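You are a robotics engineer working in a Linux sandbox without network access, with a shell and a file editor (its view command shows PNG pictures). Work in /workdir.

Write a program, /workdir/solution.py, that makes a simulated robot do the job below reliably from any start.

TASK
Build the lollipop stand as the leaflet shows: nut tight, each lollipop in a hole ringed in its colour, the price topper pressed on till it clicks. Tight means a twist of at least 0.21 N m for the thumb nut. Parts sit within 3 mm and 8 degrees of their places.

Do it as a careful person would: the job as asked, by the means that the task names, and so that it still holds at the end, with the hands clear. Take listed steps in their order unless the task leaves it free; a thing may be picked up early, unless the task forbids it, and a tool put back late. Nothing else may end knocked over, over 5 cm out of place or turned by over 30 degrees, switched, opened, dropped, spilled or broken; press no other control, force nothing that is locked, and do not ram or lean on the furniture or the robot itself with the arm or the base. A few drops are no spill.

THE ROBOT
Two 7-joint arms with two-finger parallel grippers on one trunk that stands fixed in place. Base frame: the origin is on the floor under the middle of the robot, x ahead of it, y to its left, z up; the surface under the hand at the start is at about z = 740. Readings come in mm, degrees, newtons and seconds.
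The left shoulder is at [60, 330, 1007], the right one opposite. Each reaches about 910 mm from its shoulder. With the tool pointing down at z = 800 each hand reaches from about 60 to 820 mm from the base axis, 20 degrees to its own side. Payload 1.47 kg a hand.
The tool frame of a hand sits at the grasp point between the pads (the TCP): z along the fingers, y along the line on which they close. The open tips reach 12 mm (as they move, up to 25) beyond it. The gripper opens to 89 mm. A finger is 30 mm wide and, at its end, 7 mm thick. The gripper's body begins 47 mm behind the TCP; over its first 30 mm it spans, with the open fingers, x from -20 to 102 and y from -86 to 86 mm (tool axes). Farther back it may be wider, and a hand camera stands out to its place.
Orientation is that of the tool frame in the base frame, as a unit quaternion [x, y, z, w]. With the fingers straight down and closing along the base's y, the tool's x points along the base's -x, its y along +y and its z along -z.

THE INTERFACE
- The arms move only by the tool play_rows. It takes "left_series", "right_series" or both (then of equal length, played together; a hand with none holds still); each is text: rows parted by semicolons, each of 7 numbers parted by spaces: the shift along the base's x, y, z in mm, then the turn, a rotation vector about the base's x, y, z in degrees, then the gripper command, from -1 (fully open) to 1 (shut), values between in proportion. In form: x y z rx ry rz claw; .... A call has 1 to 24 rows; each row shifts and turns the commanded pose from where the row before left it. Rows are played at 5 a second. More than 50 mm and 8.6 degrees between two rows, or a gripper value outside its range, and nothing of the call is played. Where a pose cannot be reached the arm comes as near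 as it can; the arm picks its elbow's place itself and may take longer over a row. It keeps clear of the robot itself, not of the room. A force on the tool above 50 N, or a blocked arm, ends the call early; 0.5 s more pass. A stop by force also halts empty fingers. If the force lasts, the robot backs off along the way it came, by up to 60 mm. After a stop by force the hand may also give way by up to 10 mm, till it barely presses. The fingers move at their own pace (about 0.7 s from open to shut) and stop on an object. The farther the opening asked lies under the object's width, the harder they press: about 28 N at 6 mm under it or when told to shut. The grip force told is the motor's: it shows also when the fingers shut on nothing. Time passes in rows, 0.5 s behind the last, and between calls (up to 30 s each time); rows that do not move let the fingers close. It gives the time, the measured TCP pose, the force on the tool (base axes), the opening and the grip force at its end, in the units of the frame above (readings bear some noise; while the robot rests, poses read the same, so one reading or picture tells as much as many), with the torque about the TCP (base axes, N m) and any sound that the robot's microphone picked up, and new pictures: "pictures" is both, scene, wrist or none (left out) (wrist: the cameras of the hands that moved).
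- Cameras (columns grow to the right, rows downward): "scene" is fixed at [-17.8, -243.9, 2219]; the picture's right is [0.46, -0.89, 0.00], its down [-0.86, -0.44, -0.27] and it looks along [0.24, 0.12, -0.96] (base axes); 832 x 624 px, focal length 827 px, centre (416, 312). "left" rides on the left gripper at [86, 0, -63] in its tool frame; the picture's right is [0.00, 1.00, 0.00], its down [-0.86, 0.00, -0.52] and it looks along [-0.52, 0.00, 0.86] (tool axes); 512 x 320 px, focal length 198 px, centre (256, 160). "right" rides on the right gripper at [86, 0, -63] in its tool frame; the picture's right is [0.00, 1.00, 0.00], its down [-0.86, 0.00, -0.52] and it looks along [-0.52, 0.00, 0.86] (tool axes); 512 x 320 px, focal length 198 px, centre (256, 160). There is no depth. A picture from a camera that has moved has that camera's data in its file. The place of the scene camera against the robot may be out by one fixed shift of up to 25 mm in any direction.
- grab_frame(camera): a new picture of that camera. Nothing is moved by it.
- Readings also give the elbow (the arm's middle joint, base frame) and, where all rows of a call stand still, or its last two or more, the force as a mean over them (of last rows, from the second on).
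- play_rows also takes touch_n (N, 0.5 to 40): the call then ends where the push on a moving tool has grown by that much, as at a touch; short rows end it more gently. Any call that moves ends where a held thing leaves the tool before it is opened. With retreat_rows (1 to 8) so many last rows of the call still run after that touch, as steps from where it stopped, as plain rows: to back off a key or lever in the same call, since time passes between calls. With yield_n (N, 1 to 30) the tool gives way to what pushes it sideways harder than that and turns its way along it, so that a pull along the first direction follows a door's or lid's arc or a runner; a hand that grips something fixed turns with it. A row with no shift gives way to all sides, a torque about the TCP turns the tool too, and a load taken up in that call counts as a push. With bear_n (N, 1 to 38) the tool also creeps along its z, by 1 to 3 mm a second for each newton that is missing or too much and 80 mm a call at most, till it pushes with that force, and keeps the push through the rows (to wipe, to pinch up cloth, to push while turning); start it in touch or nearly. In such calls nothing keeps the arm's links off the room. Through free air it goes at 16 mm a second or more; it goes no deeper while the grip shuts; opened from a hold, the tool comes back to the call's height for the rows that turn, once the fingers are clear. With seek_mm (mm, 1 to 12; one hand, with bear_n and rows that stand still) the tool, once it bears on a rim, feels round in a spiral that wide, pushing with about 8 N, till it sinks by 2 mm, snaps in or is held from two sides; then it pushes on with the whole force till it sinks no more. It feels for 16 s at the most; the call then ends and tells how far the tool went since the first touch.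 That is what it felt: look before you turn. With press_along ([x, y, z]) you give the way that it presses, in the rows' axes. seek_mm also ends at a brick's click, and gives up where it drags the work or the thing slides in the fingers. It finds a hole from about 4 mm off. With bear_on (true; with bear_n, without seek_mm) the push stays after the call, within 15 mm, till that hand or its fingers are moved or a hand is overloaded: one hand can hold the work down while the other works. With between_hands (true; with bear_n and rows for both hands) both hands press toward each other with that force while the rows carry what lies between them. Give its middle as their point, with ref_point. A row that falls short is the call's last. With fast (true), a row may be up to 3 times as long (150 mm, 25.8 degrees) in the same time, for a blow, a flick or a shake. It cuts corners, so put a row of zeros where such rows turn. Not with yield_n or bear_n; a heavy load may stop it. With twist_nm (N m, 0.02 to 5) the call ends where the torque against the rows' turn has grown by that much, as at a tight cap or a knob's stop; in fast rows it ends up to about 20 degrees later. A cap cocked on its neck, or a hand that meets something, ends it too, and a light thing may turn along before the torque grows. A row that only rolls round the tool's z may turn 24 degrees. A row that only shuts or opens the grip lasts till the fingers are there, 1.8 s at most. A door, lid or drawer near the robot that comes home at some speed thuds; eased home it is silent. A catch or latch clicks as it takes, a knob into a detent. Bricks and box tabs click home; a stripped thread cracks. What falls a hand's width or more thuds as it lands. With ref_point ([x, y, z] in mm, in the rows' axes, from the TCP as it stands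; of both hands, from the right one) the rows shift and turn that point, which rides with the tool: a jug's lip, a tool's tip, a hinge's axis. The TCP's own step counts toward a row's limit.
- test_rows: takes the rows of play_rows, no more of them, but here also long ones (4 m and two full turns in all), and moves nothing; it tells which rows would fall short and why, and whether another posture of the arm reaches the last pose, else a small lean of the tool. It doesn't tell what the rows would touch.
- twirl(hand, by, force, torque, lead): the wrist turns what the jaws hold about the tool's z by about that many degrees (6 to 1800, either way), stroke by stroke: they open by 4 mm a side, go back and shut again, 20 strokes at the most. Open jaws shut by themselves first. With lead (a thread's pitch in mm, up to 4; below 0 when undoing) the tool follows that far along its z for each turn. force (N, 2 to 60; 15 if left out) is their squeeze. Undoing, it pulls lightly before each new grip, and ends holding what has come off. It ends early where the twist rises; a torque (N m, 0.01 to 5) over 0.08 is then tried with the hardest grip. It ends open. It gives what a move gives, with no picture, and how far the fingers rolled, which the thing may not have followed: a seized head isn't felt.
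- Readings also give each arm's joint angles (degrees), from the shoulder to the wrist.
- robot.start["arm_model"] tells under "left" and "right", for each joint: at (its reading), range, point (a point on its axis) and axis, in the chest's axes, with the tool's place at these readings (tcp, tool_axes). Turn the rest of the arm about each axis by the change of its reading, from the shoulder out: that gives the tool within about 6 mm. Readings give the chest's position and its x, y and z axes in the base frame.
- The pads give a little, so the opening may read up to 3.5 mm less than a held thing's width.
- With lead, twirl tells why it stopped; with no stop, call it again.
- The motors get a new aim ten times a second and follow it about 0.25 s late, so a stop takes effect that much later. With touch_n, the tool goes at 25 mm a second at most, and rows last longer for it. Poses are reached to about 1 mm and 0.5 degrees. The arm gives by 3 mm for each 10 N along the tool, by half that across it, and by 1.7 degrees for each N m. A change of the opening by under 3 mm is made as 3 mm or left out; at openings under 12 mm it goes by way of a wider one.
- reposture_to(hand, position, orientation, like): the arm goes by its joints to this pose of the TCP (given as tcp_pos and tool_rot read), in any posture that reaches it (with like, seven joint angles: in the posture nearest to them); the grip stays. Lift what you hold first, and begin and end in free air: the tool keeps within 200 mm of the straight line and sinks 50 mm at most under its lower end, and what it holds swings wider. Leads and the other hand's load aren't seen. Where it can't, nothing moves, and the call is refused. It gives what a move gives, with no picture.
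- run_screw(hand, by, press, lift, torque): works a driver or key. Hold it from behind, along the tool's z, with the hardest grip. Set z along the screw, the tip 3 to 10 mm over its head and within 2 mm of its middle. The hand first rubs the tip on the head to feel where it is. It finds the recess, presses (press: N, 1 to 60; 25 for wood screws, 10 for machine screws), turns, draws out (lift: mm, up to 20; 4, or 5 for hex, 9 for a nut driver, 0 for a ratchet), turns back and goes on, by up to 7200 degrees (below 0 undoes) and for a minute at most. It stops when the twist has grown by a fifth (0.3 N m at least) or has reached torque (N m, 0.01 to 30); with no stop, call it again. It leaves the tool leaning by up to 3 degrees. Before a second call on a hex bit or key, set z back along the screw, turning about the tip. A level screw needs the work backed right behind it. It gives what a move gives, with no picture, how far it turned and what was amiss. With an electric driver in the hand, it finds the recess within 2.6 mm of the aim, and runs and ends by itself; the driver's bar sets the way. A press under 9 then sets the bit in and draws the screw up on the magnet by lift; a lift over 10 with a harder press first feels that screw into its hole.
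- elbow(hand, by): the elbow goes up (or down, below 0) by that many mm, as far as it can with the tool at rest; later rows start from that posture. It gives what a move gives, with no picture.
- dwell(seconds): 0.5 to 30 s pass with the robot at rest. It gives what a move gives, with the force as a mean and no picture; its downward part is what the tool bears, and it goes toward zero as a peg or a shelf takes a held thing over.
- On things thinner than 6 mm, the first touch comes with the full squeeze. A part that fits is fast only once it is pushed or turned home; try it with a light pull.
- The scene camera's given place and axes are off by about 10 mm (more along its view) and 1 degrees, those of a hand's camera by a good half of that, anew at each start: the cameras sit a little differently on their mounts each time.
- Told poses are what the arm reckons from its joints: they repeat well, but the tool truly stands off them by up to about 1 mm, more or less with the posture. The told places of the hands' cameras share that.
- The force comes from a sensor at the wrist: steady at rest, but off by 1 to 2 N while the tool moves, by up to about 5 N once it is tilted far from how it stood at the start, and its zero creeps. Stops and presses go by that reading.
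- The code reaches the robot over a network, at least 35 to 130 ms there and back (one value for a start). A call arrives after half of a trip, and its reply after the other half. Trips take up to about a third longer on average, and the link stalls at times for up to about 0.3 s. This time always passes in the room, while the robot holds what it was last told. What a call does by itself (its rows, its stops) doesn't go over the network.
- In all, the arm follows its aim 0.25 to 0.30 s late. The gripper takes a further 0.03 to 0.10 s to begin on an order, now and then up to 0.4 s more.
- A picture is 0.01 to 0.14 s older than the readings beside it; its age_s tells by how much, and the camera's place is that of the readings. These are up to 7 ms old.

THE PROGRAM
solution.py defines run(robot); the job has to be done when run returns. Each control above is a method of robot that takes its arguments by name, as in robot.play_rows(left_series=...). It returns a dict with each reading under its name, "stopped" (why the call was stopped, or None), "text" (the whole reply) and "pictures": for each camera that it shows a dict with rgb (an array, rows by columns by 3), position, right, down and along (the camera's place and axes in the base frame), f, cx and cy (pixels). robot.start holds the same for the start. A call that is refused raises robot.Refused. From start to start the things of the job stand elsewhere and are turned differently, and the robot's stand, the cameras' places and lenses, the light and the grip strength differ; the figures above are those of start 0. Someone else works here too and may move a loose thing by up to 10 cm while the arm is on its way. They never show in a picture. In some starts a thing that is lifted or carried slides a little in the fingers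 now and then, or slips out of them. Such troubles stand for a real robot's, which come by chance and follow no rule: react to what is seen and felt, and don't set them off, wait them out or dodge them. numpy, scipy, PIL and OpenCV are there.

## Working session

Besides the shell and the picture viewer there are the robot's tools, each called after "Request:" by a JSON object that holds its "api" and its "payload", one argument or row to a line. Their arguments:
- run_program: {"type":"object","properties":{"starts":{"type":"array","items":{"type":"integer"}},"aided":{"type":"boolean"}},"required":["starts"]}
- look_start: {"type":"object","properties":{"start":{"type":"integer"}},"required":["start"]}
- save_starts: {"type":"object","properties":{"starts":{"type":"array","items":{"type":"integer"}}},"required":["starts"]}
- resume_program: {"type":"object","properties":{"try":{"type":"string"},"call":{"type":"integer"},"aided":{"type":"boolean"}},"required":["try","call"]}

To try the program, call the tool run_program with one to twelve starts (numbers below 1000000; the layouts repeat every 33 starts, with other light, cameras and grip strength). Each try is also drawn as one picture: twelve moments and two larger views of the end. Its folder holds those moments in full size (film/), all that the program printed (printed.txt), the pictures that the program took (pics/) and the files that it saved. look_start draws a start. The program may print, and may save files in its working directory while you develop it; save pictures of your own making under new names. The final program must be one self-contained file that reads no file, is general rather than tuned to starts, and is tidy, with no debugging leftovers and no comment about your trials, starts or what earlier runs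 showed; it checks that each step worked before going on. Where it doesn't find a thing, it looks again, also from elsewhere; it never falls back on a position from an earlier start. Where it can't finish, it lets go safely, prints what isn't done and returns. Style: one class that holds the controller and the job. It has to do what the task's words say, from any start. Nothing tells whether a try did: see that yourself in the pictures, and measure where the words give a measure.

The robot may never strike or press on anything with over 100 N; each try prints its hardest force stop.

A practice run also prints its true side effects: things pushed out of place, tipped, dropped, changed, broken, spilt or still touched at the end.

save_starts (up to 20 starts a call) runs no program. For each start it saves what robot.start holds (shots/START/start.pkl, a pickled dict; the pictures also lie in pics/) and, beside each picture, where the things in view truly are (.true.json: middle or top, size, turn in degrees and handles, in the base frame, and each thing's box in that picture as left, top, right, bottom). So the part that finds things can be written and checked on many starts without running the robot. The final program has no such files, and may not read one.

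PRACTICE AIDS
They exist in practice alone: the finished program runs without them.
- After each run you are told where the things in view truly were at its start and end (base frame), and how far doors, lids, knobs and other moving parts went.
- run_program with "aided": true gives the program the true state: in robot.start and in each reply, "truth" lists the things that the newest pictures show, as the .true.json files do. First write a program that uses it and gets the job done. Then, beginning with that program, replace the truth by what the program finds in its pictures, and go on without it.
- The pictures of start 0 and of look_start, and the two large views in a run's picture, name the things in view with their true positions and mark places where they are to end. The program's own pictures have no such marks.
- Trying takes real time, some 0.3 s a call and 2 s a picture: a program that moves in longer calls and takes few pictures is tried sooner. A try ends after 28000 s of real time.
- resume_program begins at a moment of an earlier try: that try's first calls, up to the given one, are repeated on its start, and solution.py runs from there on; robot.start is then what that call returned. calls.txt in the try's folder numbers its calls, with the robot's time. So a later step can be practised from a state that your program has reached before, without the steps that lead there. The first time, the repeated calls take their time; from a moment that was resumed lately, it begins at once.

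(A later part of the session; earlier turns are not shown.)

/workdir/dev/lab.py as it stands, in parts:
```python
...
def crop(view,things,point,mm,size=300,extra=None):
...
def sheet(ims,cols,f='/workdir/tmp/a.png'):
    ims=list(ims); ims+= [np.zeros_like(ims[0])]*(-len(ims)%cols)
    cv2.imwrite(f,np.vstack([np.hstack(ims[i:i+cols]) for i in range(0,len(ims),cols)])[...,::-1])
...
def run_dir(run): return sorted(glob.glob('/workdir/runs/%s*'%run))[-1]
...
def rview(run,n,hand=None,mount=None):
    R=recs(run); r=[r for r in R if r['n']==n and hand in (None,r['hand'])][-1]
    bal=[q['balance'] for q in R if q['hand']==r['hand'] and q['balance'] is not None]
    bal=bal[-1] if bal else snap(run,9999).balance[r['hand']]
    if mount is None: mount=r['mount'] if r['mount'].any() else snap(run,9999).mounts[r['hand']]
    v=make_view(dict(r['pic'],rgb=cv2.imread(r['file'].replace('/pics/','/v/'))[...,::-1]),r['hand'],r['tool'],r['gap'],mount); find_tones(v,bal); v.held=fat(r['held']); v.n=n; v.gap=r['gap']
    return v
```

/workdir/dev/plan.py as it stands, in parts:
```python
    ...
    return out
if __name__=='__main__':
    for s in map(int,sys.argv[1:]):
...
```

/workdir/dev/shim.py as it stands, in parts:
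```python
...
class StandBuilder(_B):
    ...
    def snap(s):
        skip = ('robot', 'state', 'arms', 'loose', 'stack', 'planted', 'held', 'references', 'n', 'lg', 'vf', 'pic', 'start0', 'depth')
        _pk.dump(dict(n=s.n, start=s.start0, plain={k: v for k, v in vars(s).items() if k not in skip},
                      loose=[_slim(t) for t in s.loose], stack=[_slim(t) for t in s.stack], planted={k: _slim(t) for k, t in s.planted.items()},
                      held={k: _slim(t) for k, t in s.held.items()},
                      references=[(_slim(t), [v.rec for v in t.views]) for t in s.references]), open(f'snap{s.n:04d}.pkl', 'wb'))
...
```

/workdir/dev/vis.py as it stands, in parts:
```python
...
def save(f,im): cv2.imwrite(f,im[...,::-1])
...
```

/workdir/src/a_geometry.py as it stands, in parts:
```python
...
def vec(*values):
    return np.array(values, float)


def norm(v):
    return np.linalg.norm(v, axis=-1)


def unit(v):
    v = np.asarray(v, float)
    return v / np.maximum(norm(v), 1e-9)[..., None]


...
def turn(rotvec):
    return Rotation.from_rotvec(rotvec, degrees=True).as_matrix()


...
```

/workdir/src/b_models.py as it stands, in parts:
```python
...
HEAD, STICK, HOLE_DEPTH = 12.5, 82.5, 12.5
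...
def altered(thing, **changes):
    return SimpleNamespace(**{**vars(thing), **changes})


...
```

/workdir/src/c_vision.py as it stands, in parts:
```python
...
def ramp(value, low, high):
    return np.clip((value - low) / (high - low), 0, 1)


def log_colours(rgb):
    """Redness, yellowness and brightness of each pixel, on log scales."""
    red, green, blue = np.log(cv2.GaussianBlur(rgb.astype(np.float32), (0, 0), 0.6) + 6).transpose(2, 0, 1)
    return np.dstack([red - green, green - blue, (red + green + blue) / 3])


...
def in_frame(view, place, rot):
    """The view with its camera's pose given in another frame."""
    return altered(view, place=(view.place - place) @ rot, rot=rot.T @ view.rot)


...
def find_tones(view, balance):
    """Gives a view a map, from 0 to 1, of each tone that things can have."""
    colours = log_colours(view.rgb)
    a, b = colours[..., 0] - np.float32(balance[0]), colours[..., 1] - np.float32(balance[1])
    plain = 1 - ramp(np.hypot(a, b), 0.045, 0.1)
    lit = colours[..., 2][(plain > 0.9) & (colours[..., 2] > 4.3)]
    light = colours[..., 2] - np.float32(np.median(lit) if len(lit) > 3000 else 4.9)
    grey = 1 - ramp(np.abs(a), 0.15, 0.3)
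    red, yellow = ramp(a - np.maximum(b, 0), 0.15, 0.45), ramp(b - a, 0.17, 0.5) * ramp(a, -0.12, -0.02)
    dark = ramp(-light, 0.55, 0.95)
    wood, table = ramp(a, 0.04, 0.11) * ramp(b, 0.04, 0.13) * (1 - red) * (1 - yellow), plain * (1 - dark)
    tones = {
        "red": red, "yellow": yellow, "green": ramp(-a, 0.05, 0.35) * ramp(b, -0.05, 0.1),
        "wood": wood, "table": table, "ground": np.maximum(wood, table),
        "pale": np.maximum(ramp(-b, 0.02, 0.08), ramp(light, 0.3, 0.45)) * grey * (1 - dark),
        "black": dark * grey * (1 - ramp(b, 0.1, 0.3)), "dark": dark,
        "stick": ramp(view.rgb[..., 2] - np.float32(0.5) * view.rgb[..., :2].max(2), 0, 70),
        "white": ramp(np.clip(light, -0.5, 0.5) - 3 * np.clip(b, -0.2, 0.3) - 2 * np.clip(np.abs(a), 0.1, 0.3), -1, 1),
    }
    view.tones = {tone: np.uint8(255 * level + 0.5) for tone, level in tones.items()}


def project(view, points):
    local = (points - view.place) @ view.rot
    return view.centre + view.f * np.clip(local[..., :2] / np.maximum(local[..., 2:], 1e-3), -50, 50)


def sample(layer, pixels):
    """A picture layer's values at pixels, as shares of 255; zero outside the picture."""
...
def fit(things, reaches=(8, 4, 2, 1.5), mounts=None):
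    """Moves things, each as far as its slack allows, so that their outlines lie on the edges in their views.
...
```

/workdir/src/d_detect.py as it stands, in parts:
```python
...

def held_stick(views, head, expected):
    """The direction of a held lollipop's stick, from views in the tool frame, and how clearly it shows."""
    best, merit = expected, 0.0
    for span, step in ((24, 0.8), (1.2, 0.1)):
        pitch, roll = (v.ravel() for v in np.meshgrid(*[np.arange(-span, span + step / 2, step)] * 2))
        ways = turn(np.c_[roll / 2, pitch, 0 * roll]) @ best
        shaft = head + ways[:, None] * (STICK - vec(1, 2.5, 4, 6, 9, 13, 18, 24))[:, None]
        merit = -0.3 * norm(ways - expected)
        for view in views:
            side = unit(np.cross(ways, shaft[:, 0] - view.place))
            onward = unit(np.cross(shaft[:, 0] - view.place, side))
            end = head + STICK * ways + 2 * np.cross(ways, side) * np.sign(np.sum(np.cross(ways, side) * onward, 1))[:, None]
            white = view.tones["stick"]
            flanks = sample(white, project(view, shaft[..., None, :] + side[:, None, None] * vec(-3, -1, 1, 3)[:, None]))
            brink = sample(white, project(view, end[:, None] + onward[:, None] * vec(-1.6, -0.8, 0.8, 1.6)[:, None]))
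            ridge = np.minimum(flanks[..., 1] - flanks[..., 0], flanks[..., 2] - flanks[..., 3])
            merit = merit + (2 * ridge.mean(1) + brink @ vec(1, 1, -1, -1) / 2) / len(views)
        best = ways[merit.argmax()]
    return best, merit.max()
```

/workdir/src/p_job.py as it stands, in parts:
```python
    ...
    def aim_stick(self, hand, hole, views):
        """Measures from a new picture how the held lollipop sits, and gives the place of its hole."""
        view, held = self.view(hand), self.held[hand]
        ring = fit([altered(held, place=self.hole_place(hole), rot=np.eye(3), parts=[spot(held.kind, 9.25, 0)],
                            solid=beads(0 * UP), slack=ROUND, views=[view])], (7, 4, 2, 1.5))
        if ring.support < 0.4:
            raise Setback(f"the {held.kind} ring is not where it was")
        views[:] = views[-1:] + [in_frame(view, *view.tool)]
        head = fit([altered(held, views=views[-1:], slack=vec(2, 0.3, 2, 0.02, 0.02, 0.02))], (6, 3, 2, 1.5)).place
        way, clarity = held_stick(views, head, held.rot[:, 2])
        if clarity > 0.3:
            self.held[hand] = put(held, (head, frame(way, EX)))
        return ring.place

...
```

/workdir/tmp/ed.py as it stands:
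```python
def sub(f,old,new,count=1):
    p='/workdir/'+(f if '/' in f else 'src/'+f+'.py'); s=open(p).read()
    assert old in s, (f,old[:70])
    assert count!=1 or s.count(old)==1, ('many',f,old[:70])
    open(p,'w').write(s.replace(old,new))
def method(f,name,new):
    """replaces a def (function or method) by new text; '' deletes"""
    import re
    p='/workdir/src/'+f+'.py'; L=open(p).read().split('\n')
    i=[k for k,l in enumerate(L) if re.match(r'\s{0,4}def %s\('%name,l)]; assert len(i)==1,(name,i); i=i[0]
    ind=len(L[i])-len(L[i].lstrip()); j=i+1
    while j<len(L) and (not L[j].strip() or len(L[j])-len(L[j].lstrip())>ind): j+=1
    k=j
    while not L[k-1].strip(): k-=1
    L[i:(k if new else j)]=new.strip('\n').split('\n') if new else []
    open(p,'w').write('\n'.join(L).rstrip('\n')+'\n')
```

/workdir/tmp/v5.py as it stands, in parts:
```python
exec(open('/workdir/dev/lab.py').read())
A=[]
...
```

View /workdir/tmp/a.png

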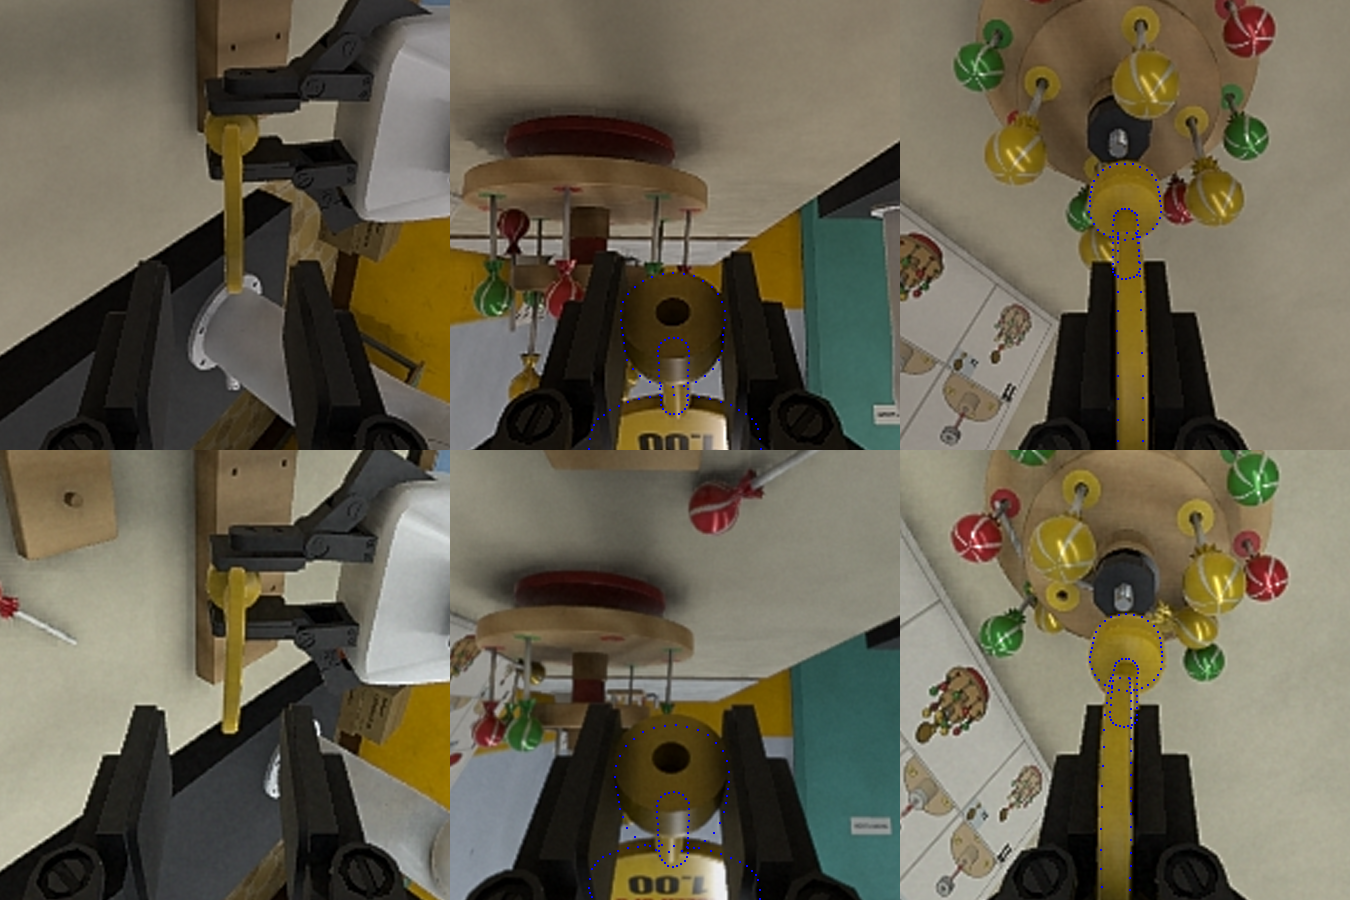

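```bash
cd /workdir && ls runs/018_start42/film; cat > tmp/ins.py <<'E'
import sys,re
for run in sys.argv[1:]:
    L=open(f'/workdir/runs/{run}/log.txt').read().split('\n'); out=[]
    for i,l in enumerate(L):
        if l.startswith('# plant'): out.append('\n'+l[8:])
        elif '=> aim_stick' in l: out.append(' tip'+re.sub(' +',' ',re.search(r'tip (\[.*?\])',l).group(1))+'h'+re.search(r'head \[.*?([-\d.]+) *\]',l).group(1))
        elif 'touch_n=2 ' in l:
            m=re.search(r'^ *(\d+).*? ([lr]) \[.*?, .*?, (.*?)\] g(\S+) F(\[.*?\])',l); out.append(f' |{m[1]}{m[2]} z{m[3]} F{m[5]}'+('T' if 'TOUCH' in l else ''))
        elif 'heard' in l: out.append(' HEARD'+l.split('heard')[1][:20]+'@'+l.split()[0])
        elif 'SETBACK' in l: out.append(' '+l[:60])
    print(run,''.join(out))
E
python tmp/ins.py 018_start42 018_start34
```

```text
00_0s.png
01_36s.png
02_70s.png
03_95s.png
04_137s.png
05_174s.png
06_294s.png
07_434s.png
08_540s.png
09_668s.png
10_920s.png
11_1063s.png
018_start42 
red @110 tip[-1.6 -0. 98.2]h15.7 tip[-2.2 -0.1 98.1]h15.6 |132l z880.9 F[-0.1, -0.4, 0.4]T
red @134 tip[-2. -0.8 97.7]h15.2 tip[-1.9 -0.9 97.2]h14.8 |157l z881.0 F[-0.5, -0.7, 0.1]T
red @159 tip[-1.4 0.9 99. ]h16.5 tip[-24.4 -0.3 95.7]h16.9 |182l z874.2 F[-0.3, -0.3, 0.1] HEARD: thud@184
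red @184 tip[-18. 0.5 98.3]h17.9 tip[-19. 0.7 99.7]h19.1 |213r z884.3 F[0.2, -0.3, 0.3]T
green @215 tip[-2.2 -0.1 99.2]h16.8 tip[ -3.6 -0.2 100.2]h17.7 |236l z884.5 F[-0.4, -0.6, 0.2]T
green @238 tip[-3.5 -0.3 98.5]h16.1 tip[-4.4 -0.1 99.5]h17.1 |261l z899.0 F[-0.5, -0.6, 0.8]T tip[-23.1 -0.5 96.8]h17.2 tip[ -8.7 0.4 100.2]h18. |267l z885.2 F[0.1, -0.5, 0.4]T
green @269 tip[-1.9 0.4 98.2]h15.7 tip[-2.7 -0.1 98.8]h16.3 |291l z882.1 F[0.1, -0.2, 0.4]T
green @293 tip[-2.5 1. 99.7]h17.3 tip[-2.9 0.5 99.9]h17.4 |317l z883.1 F[-0.3, -0.8, 0.4]T
yellow @319 tip[-21.3 -13.6 95.4]h16.9 tip[-43.3 -20.3 85.5]h17.7 |340l z947.4 F[-0.2, -0.2, 0.1]T
yellow @342 tip[-18. -0.5 96. ]h15.5 tip[-17.4 -0.4 95.8]h15.2 |365l z958.5 F[0.2, -0.2, -0.4]T tip[-10. 0.6 97.3]h15.4 tip[-4.8 0.7 97.5]h15.1 |371l z946.0 F[0.1, -0.2, 0.1]T
yellow @373 tip[-3.7 0.6 98.9]h16.5 tip[-5.2 0.3 99.1]h16.8 |395l z948.2 F[-0.2, -0.2, 0.5]T
yellow @397 tip[-34.1 3.7 92.6]h17.3 tip[-62.5 3.4 72.1]h17.9 |417r z936.4 F[0.4, 0.2, 0.1]
018_start34 
red @125 tip[-2.2 0.7 98.9]h16.5 tip[-2.6 0.8 99.3]h16.8 |148l z881.7 F[-0.4, 0.1, 1.0]T
red @150 tip[-1.4 0.7 97.2]h14.7 tip[-15.6 0.9 95.2]h14.4 |172l z872.4 F[0.2, 0.2, 0.1]
red @174 tip[-22.3 0.8 95.9]h16.5 tip[-14.9 0.6 98.6]h17.4 |196l z896.2 F[-0.8, 0.5, 0.3]T tip[ -3.9 0.4 100.1]h17.7 tip[ -4.2 -0.4 100.6]h18.2 |202l z883.1 F[-0.7, 0.4, 1.0]T
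red @204 tip[-2.1 0.6 98.9]h16.4 tip[-2.5 0.7 98.7]h16.3 |232r z881.1 F[0.0, 0.0, 0.1]T
green @234 tip[-20.8 -0.2 96.9]h17.2 tip[ -3.1 0.1 100.9]h18.5 |258r z884.1 F[0.0, -0.1, 0.1]T
green @260 tip[-4. 1.2 99.2]h16.8 tip[-4.1 1. 99.6]h17.2 |283r z883.0 F[0.3, 0.1, -0.1]T
green @285 tip[-3.6 1.2 98.4]h16. tip[-4. 1.2 99. ]h16.6 |307r z882.2 F[0.1, 0.1, 0.1]T
green @309 tip[ 4.8 0. 97.7]h15.4 tip[ 4.2 0.1 98.8]h16.4 |331l z881.5 F[-0.4, 0.5, 1.0]T
yellow @333 tip[-2.4 1.3 97.6]h15.2 tip[-2.9 1.2 97. ]h14.7 |356l z944.6 F[0.3, 0.4, 0.9]T
yellow @358 tip[-1.6 1.5 98.4]h16. tip[-1.4 1.5 97.7]h15.3 |381l z944.6 F[0.0, 0.5, 1.2]T
yellow @383 tip[-5. 0.9 99.6]h17.3 tip[ -5.5 0.9 100.1]h17.8 |407l z948.1 F[-0.2, 0.6, 1.5]T
yellow @409 tip[-21. 1. 97.1]h17.5 tip[-21.4 1. 97.8]h18.1 |433l z960.2 F[0.1, 0.1, 1.2]T tip[ -3.1 0.1 100.6]h18.1 tip[-28.8 1.1 95.8]h18.4 |438l z958.1 F[0.1, 0.0, 1.6]T tip[-28.4 1.1 95.7]h18.3 tip[-22. 1. 97.8]h18.3 |444l z960.0 F[0.1, -0.1, 1.1]T tip[-20.6 1.2 98. ]h18.1 tip[-16.9 1.1 99. ]h18.2 |448l z961.3 F[-0.1, -0.1, 1.1]T tip[ -5. 0.1 100.3]h18. tip[ -5.6 -0.6 100.5]h18.2 |454l z962.4 F[-0.5, 0.4, 0.7]T tip[ -5. 1.1 100.2]h17.8 tip[ -5.4 1.2 100.3]h18. |459l z962.2 F[-0.7, 0.2, 1.1]T tip[ -5.9 1.3 100.2]h17.9 tip[ -6.4 0.7 100.5]h18.3 |464l z948.2 F[-0.2, 0.2, 1.1]T HEARD: thud@490
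```

```bash
cd /workdir && cat > tmp/v6.py <<'E'
exec(open('/workdir/dev/lab.py').read())
run=sys.argv[1]; ns=[int(a) for a in sys.argv[2:]]
ims=[]
for n in ns:
    for f in sorted(glob.glob(run_dir(run)+'/v/%03d_*.png'%n)): 
        im=cv2.imread(f)[...,::-1].copy(); cv2.putText(im,f.split('/')[-1][:5],(4,14),0,0.5,(255,0,255)); ims.append(im)
sheet(ims,3)
E
python - <<'E'
import glob
from PIL import Image
fs=sorted(glob.glob('/workdir/runs/018_start42/pics/*.png'))[-1:]
im=Image.open('/workdir/runs/018_start42/film.png').crop((0,600,640,1000)).resize((960,600)); a=Image.open(fs[0]).resize((960,600))
M=Image.new('RGB',(1920,600)); M.paste(im,(0,0)); M.paste(a,(960,0)); M.resize((1440,450)).save('/workdir/tmp/a.png')
E
```

```text
(no output)
```

View /workdir/tmp/a.png

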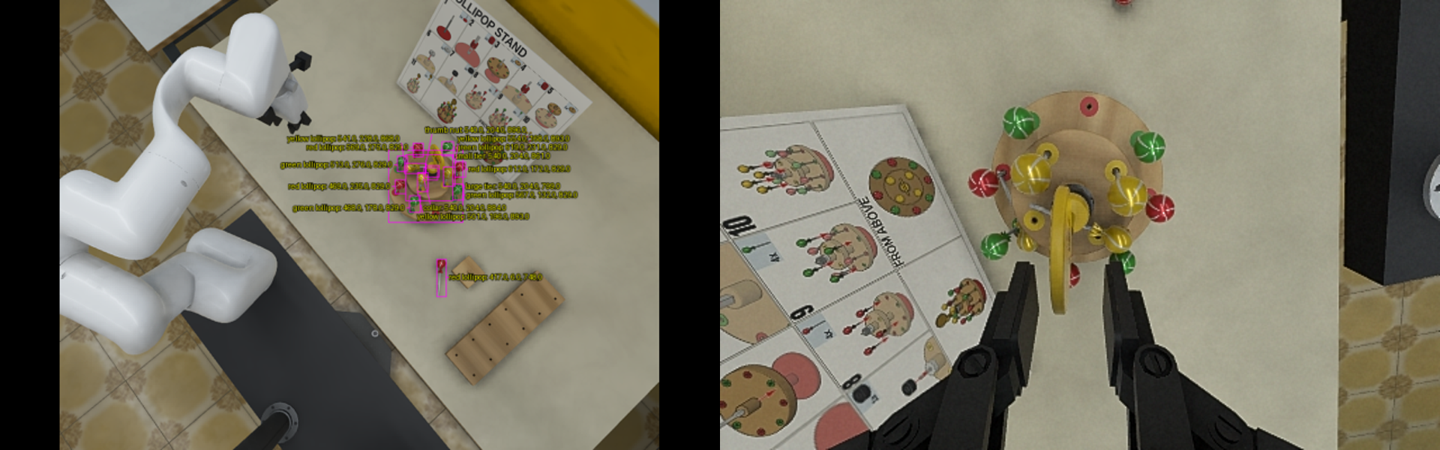

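```bash
cd /workdir && cat > tmp/v2.py <<'E'
exec(open('/workdir/dev/lab.py').read())
import re
def aims(run): return [int(l.split('@')[1]) for l in open(run_dir(run)+'/log.txt') if l.startswith('## aim_stick')]
if __name__=='__main__':
    A=[]
    for run in sys.argv[1:]:
        for n in aims(run)[:24]:
            v=rview(run,n); tip=v.tool[0]+v.tool[1]@vec(0,0,90); im=crop(v,[],tip,26,150)
            cv2.putText(im,str(n),(2,12),0,0.4,(255,255,255)); A.append(im)
    sheet(A,12)
E
python tmp/v2.py 018_start42 018_start34
```

```text
(no output)
```

View /workdir/tmp/a.png

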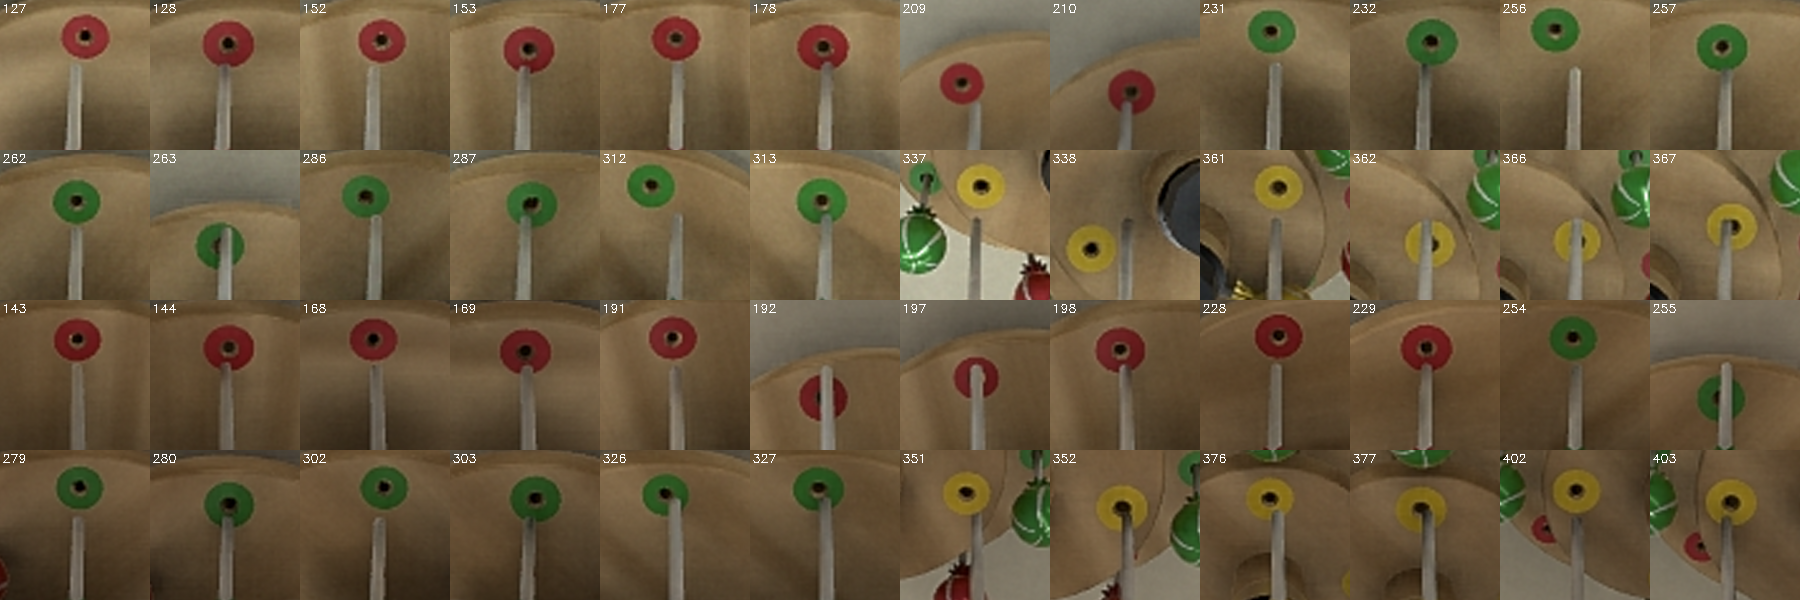

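```bash
cd /workdir && cat > tmp/v7.py <<'E'
exec(open('/workdir/tmp/v2.py').read().split("if __name__")[0])
A=[];B=[];C=[]
for run,ns in (('018_start42',(178,209,210,232,262,337,361,362)),('018_start34',(169,191,254,352,))):
    for n in ns:
        v=rview(run,n); tip=v.tool[0]+v.tool[1]@vec(0,0,90); bal=snap(run,9999).balance[v.hand]
        c=log_colours(v.rgb); a,b=c[...,0]-bal[0],c[...,1]-bal[1]
        d=np.maximum(np.maximum(a+b,b),np.abs(a)*1.0-0.13+np.maximum(b,0))
        rgb=v.rgb.astype(np.float32)*np.exp(-vec(bal[0]+bal[1],bal[1],0)+0.13*vec(1,1,0)); e=rgb.min(2)/(rgb.max(2)+10)
        A.append(crop(v,[],tip,26,150)); B.append(crop(altered(v,rgb=np.dstack([255*(1-ramp(d,-0.1,0.4))]*3)),[],tip,26,150)); C.append(crop(altered(v,rgb=np.dstack([255*ramp(e,0.4,0.9)]*3)),[],tip,26,150))
        p=project(v,v.tool[0]+np.array([[-3,0.3,z] for z in (60,75,88,93,96)]+[[-3,7,90]])@v.tool[1].T); print(n,bal,255*sample(np.float32(e),p))
sheet(A+B+C,12)
E
python tmp/v7.py
```

```text
178 [0.02 0.14] [0.82 0.79 0.77 0.76 0.75 0.57]
209 [0.02 0.12] [0.82 0.79 0.28 0.28 0.28 0.54]
210 [0.02 0.12] [0.82 0.74 0.37 0.31 0.32 0.26]
232 [0.02 0.14] [0.79 0.78 0.78 0.76 0.74 0.53]
262 [0.02 0.14] [0.8  0.81 0.79 0.71 0.52 0.55]
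337 [0.02 0.14] [0.78 0.78 0.7  0.67 0.65 0.6 ]
361 [0.02 0.14] [0.82 0.79 0.78 0.77 0.75 0.59]
362 [0.02 0.14] [0.84 0.84 0.83 0.82 0.81 0.29]
169 [0.06 0.14] [0.79 0.78 0.75 0.73 0.72 0.59]
191 [0.06 0.14] [0.79 0.76 0.72 0.74 0.74 0.54]
254 [0.08 0.16] [0.83 0.81 0.76 0.77 0.77 0.53]
352 [0.06 0.14] [0.82 0.78 0.78 0.69 0.6  0.53]
```

View /workdir/tmp/a.png

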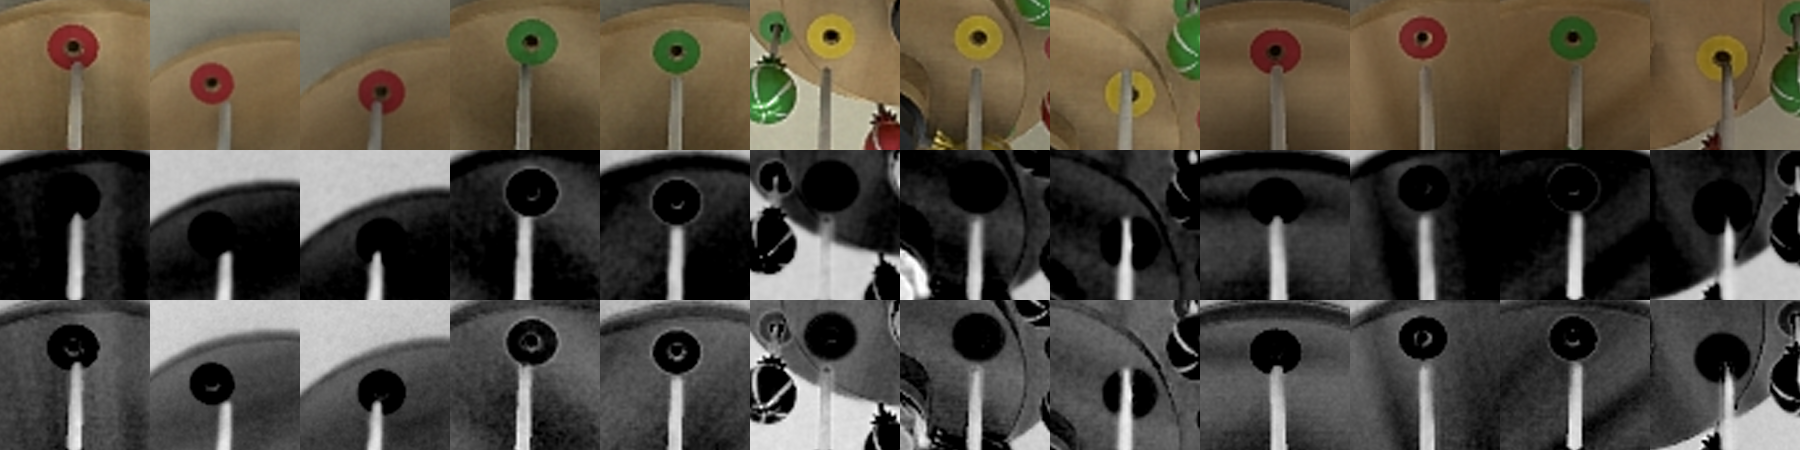

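```bash
cd /workdir && python - <<'E'
exec(open('/workdir/tmp/ed.py').read())
sub('c_vision','''"stick": ramp(view.rgb[..., 2] - np.float32(0.5) * view.rgb[..., :2].max(2), 0, 70),''','''"stick": 1 - ramp(b + np.maximum(a, 0), 0.0, 0.35),''')
method('d_detect','held_stick','''
def held_stick(views, head, expected):
    """The direction of a held lollipop's stick, from views in the tool frame, and how clearly it shows."""
    best, merit = expected, 0.0
    for span, step in ((24, 0.6), (1.2, 0.1)):
        pitch, roll = (v.ravel() for v in np.meshgrid(*[np.arange(-span, span + step / 2, step)] * 2))
        ways = turn(np.c_[roll / 2, pitch, 0 * roll]) @ best
        shaft = head + ways[:, None] * (STICK - vec(2, 4, 6, 9, 12, 16))[:, None]
        merit = -0.5 * norm(ways - expected)
        for view in views:
            side = unit(np.cross(ways, shaft[:, 0] - view.place))
            onward = unit(np.cross(shaft[:, 0] - view.place, side))
            end = head + STICK * ways + 2 * np.cross(ways, side) * np.sign(np.sum(np.cross(ways, side) * onward, 1))[:, None]
            tone = view.tones["stick"]
            flanks = sample(tone, project(view, shaft[..., None, :] + side[:, None, None] * vec(-3.2, -1, 1, 3.2)[:, None]))
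            brink = sample(tone, project(view, end[:, None] + onward[:, None] * vec(-2, -1, 1, 2)[:, None]))
            ridge = np.minimum(flanks[..., 1] - flanks[..., 0], flanks[..., 2] - flanks[..., 3]).mean(1)
            drop = brink @ vec(1, 1, -1, -1) / 2
            merit = merit + np.sqrt(np.maximum(ridge, 0) * np.maximum(drop, 0)) / len(views)
        best = ways[merit.argmax()]
    return best, merit.max()
''')
E
cat > tmp/v4.py <<'E'
exec(open('/workdir/tmp/v2.py').read().split("if __name__")[0])
for run in sys.argv[1:]:
    last=0
    for n in aims(run):
        v=rview(run,n); w=in_frame(v,*v.tool)
        if n-last>8: nominal=v.held; print()
        last=n
        head=fit([altered(nominal,views=[w],slack=vec(2,.3,2,.02,.02,.02))],(6,3,2,1.5)).place
        way,c=held_stick([w],head,nominal.rot[:,2]); t=head+STICK*way; print('%d %.1f %.1f h%.1f,%.1f c%.2f |'%(n,t[0],t[1],head[0],head[2],c),end=' ')
E
python tmp/v4.py 018_start42 018_start34 | cut -c1-260
```

```text
127 -1.6 0.0 h-0.2,15.7 c0.66 | 128 -2.5 -0.3 h0.4,15.4 c0.59 | 
152 -2.0 -0.9 h0.0,15.2 c0.61 | 153 -2.9 -0.8 h-0.0,15.0 c0.59 | 
177 -1.7 0.9 h0.5,16.5 c0.75 | 178 -2.5 0.5 h0.2,16.6 c0.61 | 
209 -18.7 0.3 h0.5,17.9 c0.78 | 210 -18.5 0.6 h1.1,17.7 c0.74 | 
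231 -1.9 -0.0 h-0.6,16.8 c0.76 | 232 -3.9 -0.2 h-0.6,16.6 c0.78 | 
256 -3.5 -0.2 h0.4,16.1 c0.77 | 257 -4.9 0.3 h0.5,16.7 c0.77 | 262 -7.0 0.4 h-0.1,16.0 c0.72 | 263 -8.4 0.1 h-0.2,16.5 c0.71 | 
286 -2.8 0.2 h-0.7,15.7 c0.74 | 287 -3.2 -0.1 h-0.7,15.9 c0.72 | 
312 -2.6 0.8 h-0.0,17.3 c0.71 | 313 -2.7 0.4 h-0.1,16.8 c0.72 | 
337 -5.8 -9.8 h0.1,16.9 c0.29 | 338 -6.1 0.5 h0.3,16.7 c0.36 | 
361 -3.1 0.5 h0.0,15.5 c0.54 | 362 -3.7 0.3 h-0.3,15.5 c0.59 | 366 -3.3 0.4 h0.1,15.4 c0.67 | 367 -5.5 0.4 h0.3,15.0 c0.67 | 
391 -4.0 0.1 h0.2,16.5 c0.74 | 392 -6.1 0.4 h0.8,16.3 c0.57 | 
413 -53.3 9.9 h-0.4,17.3 c0.46 | 414 -31.8 0.5 h0.4,17.1 c0.73 | 
143 -2.6 0.9 h0.6,16.5 c0.59 | 144 -3.5 0.7 h-0.0,16.5 c0.52 | 
168 -2.1 0.5 h0.7,14.7 c0.59 | 169 -2.9 0.5 h0.3,15.0 c0.53 | 
191 -3.0 -0.5 h0.2,16.5 c0.55 | 192 -3.6 0.3 h0.2,16.9 c0.84 | 197 -3.6 0.4 h0.9,16.5 c0.89 | 198 -3.3 -0.7 h1.0,16.4 c0.71 | 
228 -2.0 0.6 h0.9,16.4 c0.85 | 229 -3.0 0.7 h1.1,16.1 c0.77 | 
254 -2.8 0.7 h0.3,17.2 c0.73 | 255 -2.8 0.3 h0.6,17.8 c0.84 | 
279 -2.9 1.0 h0.8,16.8 c0.72 | 280 -4.0 1.0 h0.9,16.8 c0.74 | 
302 -3.9 1.2 h0.6,16.0 c0.80 | 303 -5.0 1.5 h-0.2,16.7 c0.71 | 
326 4.8 0.0 h-0.8,15.4 c0.83 | 327 4.9 0.1 h-0.1,15.7 c0.76 | 
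351 -2.4 1.0 h1.5,15.2 c0.72 | 352 -6.6 2.0 h1.4,15.1 c0.62 | 
376 -1.9 1.1 h1.7,16.0 c0.85 | 377 -1.9 1.2 h2.2,15.4 c0.84 | 
402 -5.0 0.9 h-0.1,17.3 c0.73 | 403 -6.1 0.8 h-0.2,17.4 c0.70 | 
428 -3.1 0.0 h0.6,17.5 c0.46 | 429 -2.9 0.1 h0.5,17.8 c0.55 | 434 -3.1 0.5 h0.3,17.6 c0.76 | 435 -6.1 0.1 h0.7,17.7 c0.45 | 439 -2.8 0.5 h0.7,17.8 c0.78 | 440 -2.8 0.6 h0.8,17.6 c0.75 | 445 -3.0 0.4 h0.8,17.4 c0.71 | 446 -3.4 0.3 h0.7,17.7 c0.56 | 449 -5.1 -0.
```

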